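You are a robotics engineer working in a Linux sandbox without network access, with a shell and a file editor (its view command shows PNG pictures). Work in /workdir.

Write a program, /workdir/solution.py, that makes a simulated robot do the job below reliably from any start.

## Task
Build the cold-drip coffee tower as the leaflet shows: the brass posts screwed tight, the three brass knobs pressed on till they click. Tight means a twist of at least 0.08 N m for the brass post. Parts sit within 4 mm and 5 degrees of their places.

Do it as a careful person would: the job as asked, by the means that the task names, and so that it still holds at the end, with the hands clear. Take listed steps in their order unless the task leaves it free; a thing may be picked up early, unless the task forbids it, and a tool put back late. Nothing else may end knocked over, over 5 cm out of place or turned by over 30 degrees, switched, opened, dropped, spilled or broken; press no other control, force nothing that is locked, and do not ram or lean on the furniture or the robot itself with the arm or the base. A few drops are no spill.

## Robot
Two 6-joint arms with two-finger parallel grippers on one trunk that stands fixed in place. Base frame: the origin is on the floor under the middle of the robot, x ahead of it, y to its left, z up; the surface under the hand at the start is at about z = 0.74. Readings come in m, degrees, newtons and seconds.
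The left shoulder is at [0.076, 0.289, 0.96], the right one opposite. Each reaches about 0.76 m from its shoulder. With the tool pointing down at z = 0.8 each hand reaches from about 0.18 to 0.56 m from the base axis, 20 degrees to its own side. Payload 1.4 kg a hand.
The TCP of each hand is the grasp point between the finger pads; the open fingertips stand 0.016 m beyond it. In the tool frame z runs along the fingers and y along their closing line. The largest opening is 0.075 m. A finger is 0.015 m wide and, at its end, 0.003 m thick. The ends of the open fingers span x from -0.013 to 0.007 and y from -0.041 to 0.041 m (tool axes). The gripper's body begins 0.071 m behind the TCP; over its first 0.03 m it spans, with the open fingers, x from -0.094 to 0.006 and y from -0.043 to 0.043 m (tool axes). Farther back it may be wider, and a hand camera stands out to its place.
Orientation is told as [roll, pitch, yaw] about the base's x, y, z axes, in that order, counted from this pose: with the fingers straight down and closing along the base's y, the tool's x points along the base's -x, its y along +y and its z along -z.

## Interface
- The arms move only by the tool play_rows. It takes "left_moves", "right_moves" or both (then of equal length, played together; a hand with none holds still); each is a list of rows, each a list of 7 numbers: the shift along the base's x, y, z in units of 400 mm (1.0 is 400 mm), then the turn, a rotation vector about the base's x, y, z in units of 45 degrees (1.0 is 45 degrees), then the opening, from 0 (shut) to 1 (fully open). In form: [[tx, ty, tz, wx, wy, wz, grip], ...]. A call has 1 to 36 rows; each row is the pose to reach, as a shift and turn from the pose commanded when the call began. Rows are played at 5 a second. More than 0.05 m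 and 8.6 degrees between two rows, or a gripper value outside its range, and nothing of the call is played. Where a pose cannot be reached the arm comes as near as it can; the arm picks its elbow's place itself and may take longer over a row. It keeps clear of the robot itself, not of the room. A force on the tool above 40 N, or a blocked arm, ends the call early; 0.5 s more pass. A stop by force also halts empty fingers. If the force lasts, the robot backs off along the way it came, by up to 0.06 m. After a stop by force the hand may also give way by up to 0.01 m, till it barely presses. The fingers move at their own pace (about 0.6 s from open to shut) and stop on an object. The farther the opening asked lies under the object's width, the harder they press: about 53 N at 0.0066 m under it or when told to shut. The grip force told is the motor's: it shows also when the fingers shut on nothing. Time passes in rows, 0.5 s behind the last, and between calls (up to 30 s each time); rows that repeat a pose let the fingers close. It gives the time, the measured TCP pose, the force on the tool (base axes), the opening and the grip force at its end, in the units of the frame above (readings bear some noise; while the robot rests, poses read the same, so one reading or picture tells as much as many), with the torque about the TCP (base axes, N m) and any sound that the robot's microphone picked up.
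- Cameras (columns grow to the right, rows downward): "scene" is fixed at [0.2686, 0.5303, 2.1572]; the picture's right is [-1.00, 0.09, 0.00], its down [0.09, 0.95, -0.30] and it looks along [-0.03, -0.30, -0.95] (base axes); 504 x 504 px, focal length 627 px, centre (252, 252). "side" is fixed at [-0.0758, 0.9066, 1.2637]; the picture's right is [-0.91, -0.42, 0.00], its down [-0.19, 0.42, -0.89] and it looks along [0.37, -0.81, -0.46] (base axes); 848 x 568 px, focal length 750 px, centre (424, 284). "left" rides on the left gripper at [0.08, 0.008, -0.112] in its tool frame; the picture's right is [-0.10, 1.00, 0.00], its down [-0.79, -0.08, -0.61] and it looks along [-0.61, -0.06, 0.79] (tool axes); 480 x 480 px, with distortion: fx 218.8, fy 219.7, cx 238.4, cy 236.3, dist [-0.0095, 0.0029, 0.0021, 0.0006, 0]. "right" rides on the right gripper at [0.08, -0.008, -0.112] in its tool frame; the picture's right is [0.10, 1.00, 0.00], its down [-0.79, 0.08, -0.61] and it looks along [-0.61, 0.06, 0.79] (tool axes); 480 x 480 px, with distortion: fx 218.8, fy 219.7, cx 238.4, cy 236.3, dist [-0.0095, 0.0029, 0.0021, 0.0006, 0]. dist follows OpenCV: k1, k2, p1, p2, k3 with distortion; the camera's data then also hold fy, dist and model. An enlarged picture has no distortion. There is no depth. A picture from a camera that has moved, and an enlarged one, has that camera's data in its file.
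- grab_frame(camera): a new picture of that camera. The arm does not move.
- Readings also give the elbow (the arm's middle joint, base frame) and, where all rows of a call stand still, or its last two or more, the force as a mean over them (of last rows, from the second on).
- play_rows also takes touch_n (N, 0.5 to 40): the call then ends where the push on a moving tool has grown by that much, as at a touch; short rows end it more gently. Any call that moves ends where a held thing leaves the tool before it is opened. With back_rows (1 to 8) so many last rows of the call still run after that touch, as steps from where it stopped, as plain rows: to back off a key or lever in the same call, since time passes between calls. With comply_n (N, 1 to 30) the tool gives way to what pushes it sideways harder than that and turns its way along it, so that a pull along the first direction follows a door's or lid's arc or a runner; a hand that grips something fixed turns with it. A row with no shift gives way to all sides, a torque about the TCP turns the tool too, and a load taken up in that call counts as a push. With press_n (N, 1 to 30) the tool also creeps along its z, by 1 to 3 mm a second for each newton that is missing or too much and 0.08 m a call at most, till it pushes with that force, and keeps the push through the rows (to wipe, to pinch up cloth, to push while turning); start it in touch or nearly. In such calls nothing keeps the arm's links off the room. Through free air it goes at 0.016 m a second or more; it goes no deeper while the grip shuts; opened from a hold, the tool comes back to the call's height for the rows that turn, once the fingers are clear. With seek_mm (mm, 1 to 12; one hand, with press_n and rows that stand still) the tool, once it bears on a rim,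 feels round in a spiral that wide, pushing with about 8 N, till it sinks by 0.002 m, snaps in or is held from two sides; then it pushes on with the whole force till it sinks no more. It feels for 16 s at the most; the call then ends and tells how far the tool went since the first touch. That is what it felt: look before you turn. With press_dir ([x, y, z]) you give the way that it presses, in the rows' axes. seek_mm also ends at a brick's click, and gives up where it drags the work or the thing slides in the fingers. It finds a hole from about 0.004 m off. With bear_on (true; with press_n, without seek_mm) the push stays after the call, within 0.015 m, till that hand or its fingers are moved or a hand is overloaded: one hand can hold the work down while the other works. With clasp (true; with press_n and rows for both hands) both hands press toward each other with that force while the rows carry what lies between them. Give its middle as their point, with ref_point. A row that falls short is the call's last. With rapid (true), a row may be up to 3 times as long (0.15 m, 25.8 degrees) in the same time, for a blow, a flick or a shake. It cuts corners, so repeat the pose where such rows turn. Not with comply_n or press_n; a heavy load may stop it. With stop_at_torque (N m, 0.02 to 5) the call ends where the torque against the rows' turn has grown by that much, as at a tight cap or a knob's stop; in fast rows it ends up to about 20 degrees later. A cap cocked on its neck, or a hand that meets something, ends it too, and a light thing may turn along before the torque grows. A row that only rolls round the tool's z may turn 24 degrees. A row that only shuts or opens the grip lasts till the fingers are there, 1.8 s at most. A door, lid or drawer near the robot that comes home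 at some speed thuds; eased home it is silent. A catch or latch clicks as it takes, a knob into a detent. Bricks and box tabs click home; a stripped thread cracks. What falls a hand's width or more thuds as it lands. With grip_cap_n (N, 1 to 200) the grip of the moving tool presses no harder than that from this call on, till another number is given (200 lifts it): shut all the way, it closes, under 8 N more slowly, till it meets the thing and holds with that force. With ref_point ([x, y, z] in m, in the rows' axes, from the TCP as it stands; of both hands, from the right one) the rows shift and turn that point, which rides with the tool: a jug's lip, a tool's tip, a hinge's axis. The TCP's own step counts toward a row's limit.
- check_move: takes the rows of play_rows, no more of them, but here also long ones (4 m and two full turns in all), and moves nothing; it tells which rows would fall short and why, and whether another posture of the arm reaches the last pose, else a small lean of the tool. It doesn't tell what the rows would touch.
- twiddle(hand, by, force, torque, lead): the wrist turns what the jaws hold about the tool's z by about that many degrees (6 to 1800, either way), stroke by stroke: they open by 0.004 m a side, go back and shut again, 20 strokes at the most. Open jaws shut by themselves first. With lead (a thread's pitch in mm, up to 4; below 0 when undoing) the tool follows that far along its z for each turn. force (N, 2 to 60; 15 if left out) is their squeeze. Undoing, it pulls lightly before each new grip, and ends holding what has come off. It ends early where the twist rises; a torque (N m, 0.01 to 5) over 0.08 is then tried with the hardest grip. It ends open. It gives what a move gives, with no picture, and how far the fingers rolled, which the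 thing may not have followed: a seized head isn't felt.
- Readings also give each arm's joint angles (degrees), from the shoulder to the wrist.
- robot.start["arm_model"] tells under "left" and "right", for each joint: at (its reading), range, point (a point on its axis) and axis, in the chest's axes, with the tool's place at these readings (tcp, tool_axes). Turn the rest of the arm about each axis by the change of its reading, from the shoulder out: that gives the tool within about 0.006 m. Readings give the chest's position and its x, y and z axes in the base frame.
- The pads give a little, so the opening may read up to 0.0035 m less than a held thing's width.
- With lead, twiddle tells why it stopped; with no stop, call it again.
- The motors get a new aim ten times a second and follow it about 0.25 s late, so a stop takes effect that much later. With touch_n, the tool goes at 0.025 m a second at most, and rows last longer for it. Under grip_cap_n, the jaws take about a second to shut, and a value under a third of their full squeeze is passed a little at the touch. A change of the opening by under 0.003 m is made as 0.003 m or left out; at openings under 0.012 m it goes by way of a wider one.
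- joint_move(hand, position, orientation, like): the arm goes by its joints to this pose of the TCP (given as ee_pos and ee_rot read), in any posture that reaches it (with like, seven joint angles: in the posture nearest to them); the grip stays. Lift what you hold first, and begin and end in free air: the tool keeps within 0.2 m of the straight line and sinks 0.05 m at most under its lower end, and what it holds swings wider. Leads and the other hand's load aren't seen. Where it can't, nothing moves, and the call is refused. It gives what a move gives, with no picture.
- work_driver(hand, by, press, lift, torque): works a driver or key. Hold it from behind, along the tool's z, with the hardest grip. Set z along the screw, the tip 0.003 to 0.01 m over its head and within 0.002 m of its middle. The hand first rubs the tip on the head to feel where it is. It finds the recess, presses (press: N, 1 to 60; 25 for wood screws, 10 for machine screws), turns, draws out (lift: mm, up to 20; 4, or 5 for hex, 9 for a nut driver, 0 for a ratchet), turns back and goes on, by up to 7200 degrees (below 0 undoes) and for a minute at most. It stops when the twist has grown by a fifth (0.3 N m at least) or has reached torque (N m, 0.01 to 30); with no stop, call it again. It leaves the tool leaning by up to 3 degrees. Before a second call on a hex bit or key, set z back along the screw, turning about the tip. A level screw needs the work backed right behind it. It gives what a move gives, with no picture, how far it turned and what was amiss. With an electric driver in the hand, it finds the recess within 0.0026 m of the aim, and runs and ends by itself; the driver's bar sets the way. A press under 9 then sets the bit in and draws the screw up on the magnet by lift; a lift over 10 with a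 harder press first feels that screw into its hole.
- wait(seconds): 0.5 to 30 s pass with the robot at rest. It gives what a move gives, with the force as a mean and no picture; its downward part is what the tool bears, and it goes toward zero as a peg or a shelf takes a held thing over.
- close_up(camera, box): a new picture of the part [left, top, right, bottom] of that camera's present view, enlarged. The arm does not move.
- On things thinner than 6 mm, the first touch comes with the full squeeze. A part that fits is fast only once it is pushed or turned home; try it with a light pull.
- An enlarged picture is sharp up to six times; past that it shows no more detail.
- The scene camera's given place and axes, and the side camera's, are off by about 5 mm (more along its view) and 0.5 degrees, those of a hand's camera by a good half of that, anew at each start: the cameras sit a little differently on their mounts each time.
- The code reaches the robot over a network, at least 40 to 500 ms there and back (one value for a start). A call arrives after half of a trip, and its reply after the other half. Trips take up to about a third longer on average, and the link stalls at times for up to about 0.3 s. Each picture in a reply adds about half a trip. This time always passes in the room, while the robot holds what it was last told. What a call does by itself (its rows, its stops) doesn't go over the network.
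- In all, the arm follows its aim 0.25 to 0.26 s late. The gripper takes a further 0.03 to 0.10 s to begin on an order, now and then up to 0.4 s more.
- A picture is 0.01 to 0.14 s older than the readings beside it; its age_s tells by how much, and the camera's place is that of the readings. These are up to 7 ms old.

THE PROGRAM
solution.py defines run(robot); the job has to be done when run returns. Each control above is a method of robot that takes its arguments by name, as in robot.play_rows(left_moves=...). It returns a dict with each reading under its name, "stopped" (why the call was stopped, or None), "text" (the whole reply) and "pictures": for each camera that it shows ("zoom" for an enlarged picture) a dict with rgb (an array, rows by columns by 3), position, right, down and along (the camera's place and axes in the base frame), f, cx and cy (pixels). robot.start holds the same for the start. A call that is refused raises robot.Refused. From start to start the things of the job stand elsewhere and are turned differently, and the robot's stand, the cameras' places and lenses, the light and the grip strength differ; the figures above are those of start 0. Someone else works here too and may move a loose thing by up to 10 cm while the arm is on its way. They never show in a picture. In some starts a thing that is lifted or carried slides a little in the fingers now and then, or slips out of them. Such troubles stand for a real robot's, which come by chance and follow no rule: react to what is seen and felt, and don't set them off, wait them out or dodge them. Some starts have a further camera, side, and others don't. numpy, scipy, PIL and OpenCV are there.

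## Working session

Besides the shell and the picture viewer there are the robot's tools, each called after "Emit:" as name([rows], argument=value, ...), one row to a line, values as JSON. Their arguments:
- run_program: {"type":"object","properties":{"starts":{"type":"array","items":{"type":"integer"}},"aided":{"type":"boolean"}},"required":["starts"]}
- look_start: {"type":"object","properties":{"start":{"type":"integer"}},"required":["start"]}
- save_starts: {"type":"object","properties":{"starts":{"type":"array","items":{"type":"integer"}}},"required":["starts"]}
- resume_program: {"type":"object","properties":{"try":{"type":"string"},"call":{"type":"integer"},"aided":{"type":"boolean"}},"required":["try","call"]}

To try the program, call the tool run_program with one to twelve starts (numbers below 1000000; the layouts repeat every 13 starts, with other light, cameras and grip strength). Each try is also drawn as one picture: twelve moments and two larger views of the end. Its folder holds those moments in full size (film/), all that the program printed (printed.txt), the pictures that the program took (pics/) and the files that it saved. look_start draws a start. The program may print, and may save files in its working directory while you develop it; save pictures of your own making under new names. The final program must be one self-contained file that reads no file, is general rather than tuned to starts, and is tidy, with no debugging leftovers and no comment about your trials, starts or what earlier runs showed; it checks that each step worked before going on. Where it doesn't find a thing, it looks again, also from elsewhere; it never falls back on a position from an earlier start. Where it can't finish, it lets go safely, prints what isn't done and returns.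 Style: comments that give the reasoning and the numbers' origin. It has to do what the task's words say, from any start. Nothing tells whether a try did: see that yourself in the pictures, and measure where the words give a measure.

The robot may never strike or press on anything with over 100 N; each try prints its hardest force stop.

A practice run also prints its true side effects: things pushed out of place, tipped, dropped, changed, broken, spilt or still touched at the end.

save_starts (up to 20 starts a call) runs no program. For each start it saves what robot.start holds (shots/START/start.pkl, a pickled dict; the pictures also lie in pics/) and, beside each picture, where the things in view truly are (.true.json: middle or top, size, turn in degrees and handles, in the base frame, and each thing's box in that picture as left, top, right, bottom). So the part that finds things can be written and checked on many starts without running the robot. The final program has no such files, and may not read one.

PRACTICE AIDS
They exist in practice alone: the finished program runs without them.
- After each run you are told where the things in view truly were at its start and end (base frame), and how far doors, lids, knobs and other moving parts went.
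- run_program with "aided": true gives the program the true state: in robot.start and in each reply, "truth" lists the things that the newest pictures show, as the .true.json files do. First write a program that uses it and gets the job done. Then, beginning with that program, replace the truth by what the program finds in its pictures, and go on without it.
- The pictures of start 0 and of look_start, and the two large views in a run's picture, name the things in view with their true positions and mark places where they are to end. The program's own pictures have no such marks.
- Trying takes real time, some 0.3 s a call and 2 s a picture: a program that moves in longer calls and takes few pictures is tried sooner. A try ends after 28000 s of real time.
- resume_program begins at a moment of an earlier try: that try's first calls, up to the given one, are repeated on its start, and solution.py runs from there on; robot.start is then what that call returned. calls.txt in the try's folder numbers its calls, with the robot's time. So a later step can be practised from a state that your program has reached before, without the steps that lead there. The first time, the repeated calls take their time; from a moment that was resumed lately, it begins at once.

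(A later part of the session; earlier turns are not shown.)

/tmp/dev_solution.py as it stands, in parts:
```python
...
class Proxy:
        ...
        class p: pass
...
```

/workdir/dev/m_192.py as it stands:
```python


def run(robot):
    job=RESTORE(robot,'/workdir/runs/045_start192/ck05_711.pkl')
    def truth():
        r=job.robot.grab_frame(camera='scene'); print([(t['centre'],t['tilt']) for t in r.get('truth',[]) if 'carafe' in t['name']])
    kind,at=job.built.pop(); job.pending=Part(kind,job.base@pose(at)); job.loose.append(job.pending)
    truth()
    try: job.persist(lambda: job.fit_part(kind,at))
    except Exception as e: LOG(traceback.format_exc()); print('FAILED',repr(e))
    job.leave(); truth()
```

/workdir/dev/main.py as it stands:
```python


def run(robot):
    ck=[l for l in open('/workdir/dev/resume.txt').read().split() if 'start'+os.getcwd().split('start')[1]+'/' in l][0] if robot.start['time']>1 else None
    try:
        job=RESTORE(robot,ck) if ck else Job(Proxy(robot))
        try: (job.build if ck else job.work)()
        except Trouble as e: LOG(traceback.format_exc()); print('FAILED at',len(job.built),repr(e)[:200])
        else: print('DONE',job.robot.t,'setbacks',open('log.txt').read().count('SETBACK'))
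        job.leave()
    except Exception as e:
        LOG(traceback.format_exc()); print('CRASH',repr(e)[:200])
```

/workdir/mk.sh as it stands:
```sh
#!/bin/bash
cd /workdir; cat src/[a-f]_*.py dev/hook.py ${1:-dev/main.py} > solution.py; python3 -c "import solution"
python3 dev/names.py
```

View /workdir/pics/a.png

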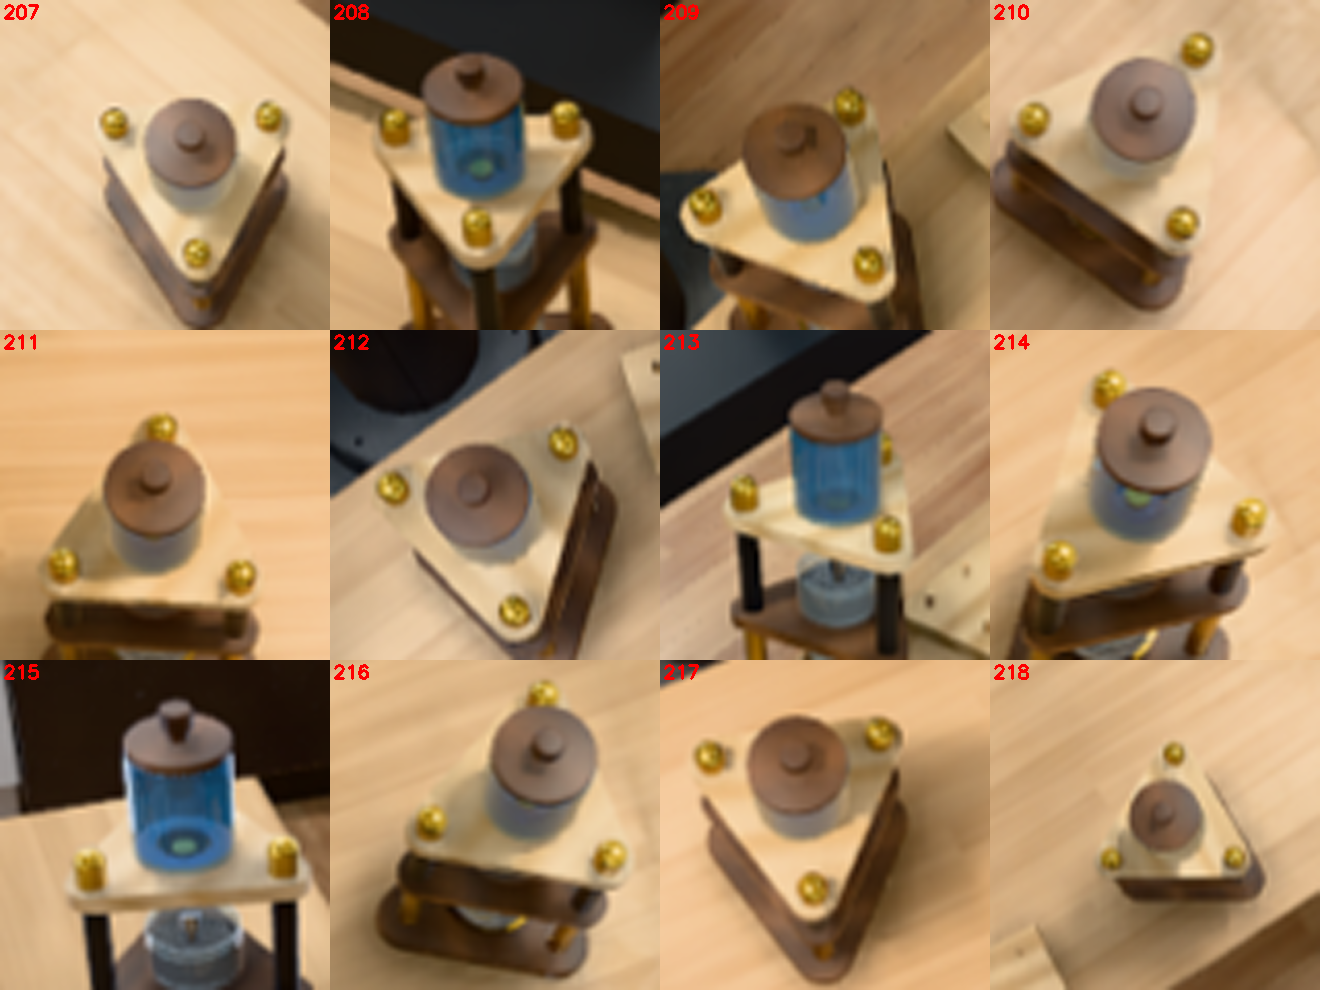

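```bash
cd /workdir; python3 - <<'E'
import cv2,glob,numpy as np
fs=sorted(glob.glob('runs/047_start215/pics/*.png'),key=lambda p:int(p.split('/')[-1].split('_')[0]))[-12:]
ims=[]
for f in fs:
    im=cv2.resize(cv2.imread(f),(300,300)); cv2.putText(im,f.split('/')[-1],(3,18),0,.6,(0,0,255),2); ims.append(im)
cv2.imwrite('pics/b.png',np.vstack([np.hstack(ims[k:k+4]) for k in range(0,12,4)]))
E
diff -r src src_047 && echo src_same; ./mk.sh dev/m_192.py
```

```text
src_same
attr? fit any 1144
```

View /workdir/pics/b.png

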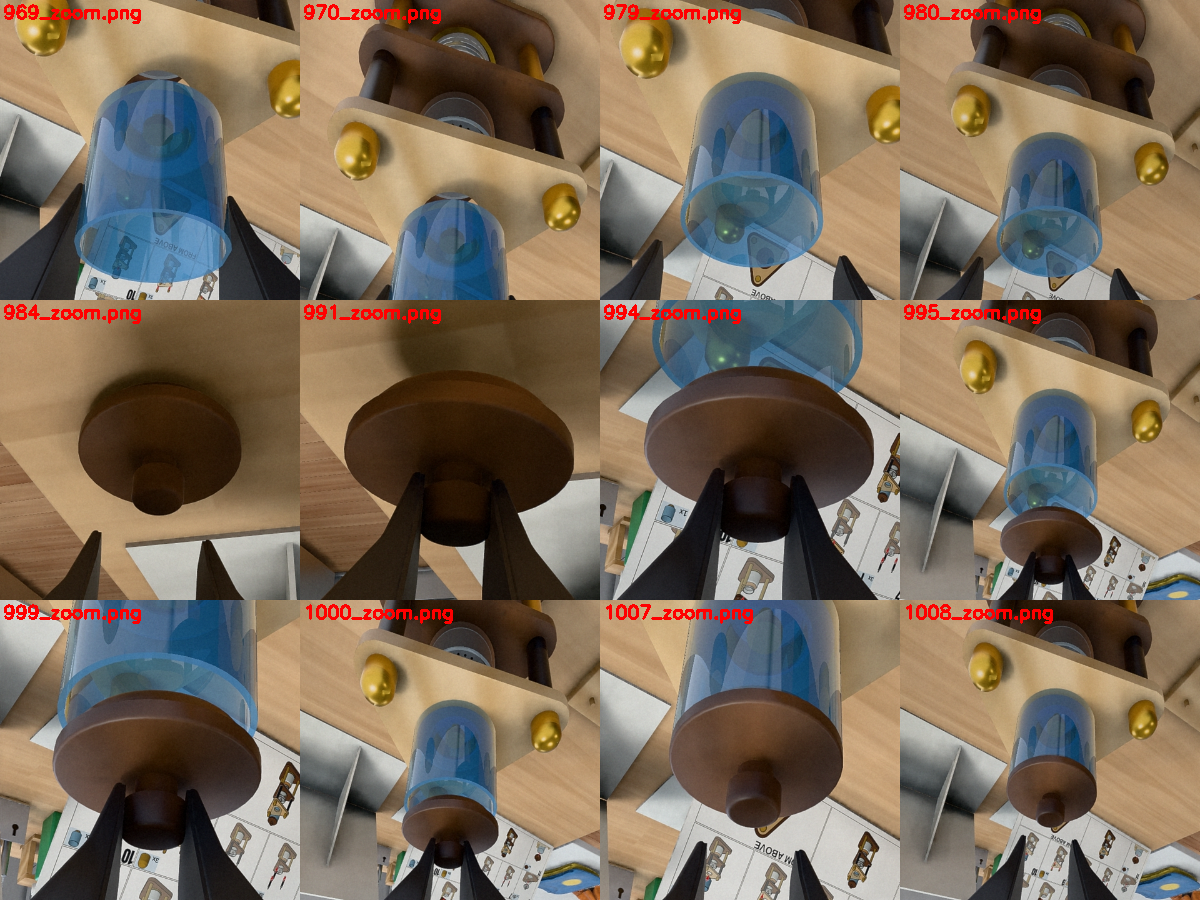

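Emit:
resume_program(try="045_start192", call=711, aided=true)

```text
start 192: the program ran to its end; ended at 1214 s after 43 calls; force stops 0; side effects: none; picture: runs/048_start192/film.png
truly, at the start (base frame, m): tower base middle [0.489, 0.122, 0.754], turned -5.0 degrees; black post middle [0.446, 0.414, 0.799], turned -95.0 degrees; black post middle [0.441, 0.362, 0.799], turned -95.0 degrees; black post middle [0.436, 0.311, 0.799], turned -95.0 degrees; dark shelf middle [0.673, 0.218, 0.745], turned -153.0 degrees; pale shelf middle [0.659, 0.444, 0.745], turned 66.0 degrees; glass carafe middle [0.657, -0.07, 0.774], turned -90.0 degrees; grounds cup middle [0.613, 0.07, 0.764], turned 175.0 degrees; drip screen middle [0.463, -0.091, 0.75], turned 166.0 degrees; blue water tank middle [0.464, -0.283, 0.779], turned -40.0 degrees; tank lid middle [0.562, -0.137, 0.755], turned 156.0 degrees; brass post middle [0.502, 0.409, 0.81], turned -95.0 degrees; brass knob middle [0.554, -0.244, 0.75], turned 20.0 degrees; brass post middle [0.497, 0.357, 0.81], turned -95.0 degrees; brass knob middle [0.468, -0.2, 0.75], turned -42.0 degrees; brass post middle [0.492, 0.305, 0.81], turned -95.0 degrees
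truly, at the end (base frame, m): tower base middle [0.487, 0.123, 0.754], turned -6.0 degrees; black post middle [0.445, 0.414, 0.799], turned -95.0 degrees; black post middle [0.44, 0.362, 0.799], turned -95.0 degrees; black post middle [0.435, 0.311, 0.799], turned -95.0 degrees; dark shelf middle [0.673, 0.218, 0.745], turned -153.0 degrees; pale shelf middle [0.659, 0.444, 0.745], turned 66.0 degrees; glass carafe middle [0.486, 0.108, 0.793], turned -47.0 degrees; grounds cup middle [0.502, -0.03, 0.764], turned 155.0 degrees; drip screen middle [0.463, -0.091, 0.75], turned 166.0 degrees; blue water tank middle [0.464, -0.283, 0.779], turned -40.0 degrees; tank lid middle [0.562, -0.137, 0.755], turned 156.0 degrees; brass post middle [0.43, 0.084, 0.814], turned -120.0 degrees; brass knob middle [0.554, -0.244, 0.75], turned 20.0 degrees; brass post middle [0.533, 0.072, 0.814], turned -123.0 degrees; brass knob middle [0.468, -0.2, 0.75], turned -42.0 degrees; brass post middle [0.492, 0.168, 0.814], turned -114.0 degrees
[([0.483, 0.108, 0.795], 6)]
[([0.486, 0.108, 0.793], 1)]
```

```bash
cd /workdir; cp final_047.py solution.py; cmp solution.py runs/047_start207/solution.py && echo "identical to the tried file"; python3 -c "import solution; print(solution.run)"; grep -nE "open\(|pickle|truth|LOG|SNAP|CHECKPOINT|imwrite|imread|/workdir|np\.load" solution.py; grep -niE "trial|earlier run|start [0-9]|run 0[0-9]" solution.py; grep -n "^import\|^from" solution.py; sed -n 1,30p solution.py
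```

```text
identical to the tried file
<function run at 0x7fb9dcf9d760>
10:from contextlib import suppress
11:from copy import copy
12:from itertools import combinations, product
14:import cv2
15:import numpy as np
16:from numpy.linalg import LinAlgError, inv, norm
17:from scipy.linalg import block_diag
18:from scipy.optimize import least_squares
19:from scipy.spatial import ConvexHull
20:from scipy.spatial.transform import Rotation
"""Build the cold-drip coffee tower in the leaflet's order.

Every part has a model of its edges, which is fitted to enlarged pictures.  The
arms' readings are off by millimetres and degrees, so each arm is first calibrated
by looking at the tower's base.  A part is then found again from close by, gripped,
seen in the hand together with the tower, lowered gently and inspected in its place.
Brass posts are turned till the twist shows, knobs pressed till the snap is heard.
After a setback the hands are freed, the table is searched anew and the step repeated.
"""
from contextlib import suppress
from copy import copy
from itertools import combinations, product

import cv2
import numpy as np
from numpy.linalg import LinAlgError, inv, norm
from scipy.linalg import block_diag
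from scipy.optimize import least_squares
from scipy.spatial import ConvexHull
from scipy.spatial.transform import Rotation

MM = 0.001
DEG = np.pi / 180
UP = np.array([0.0, 0.0, 1.0])
DOWN = np.diag([-1.0, 1.0, -1.0])  # tool axes at roll = pitch = yaw = 0
YAWS, CORNER_TURNS = DEG * np.arange(0, 360, 10), DEG * np.arange(0, 360, 120)
TABLE = 0.74  # given; the hands' calibration absorbs what is left over


class Trouble(Exception):
```

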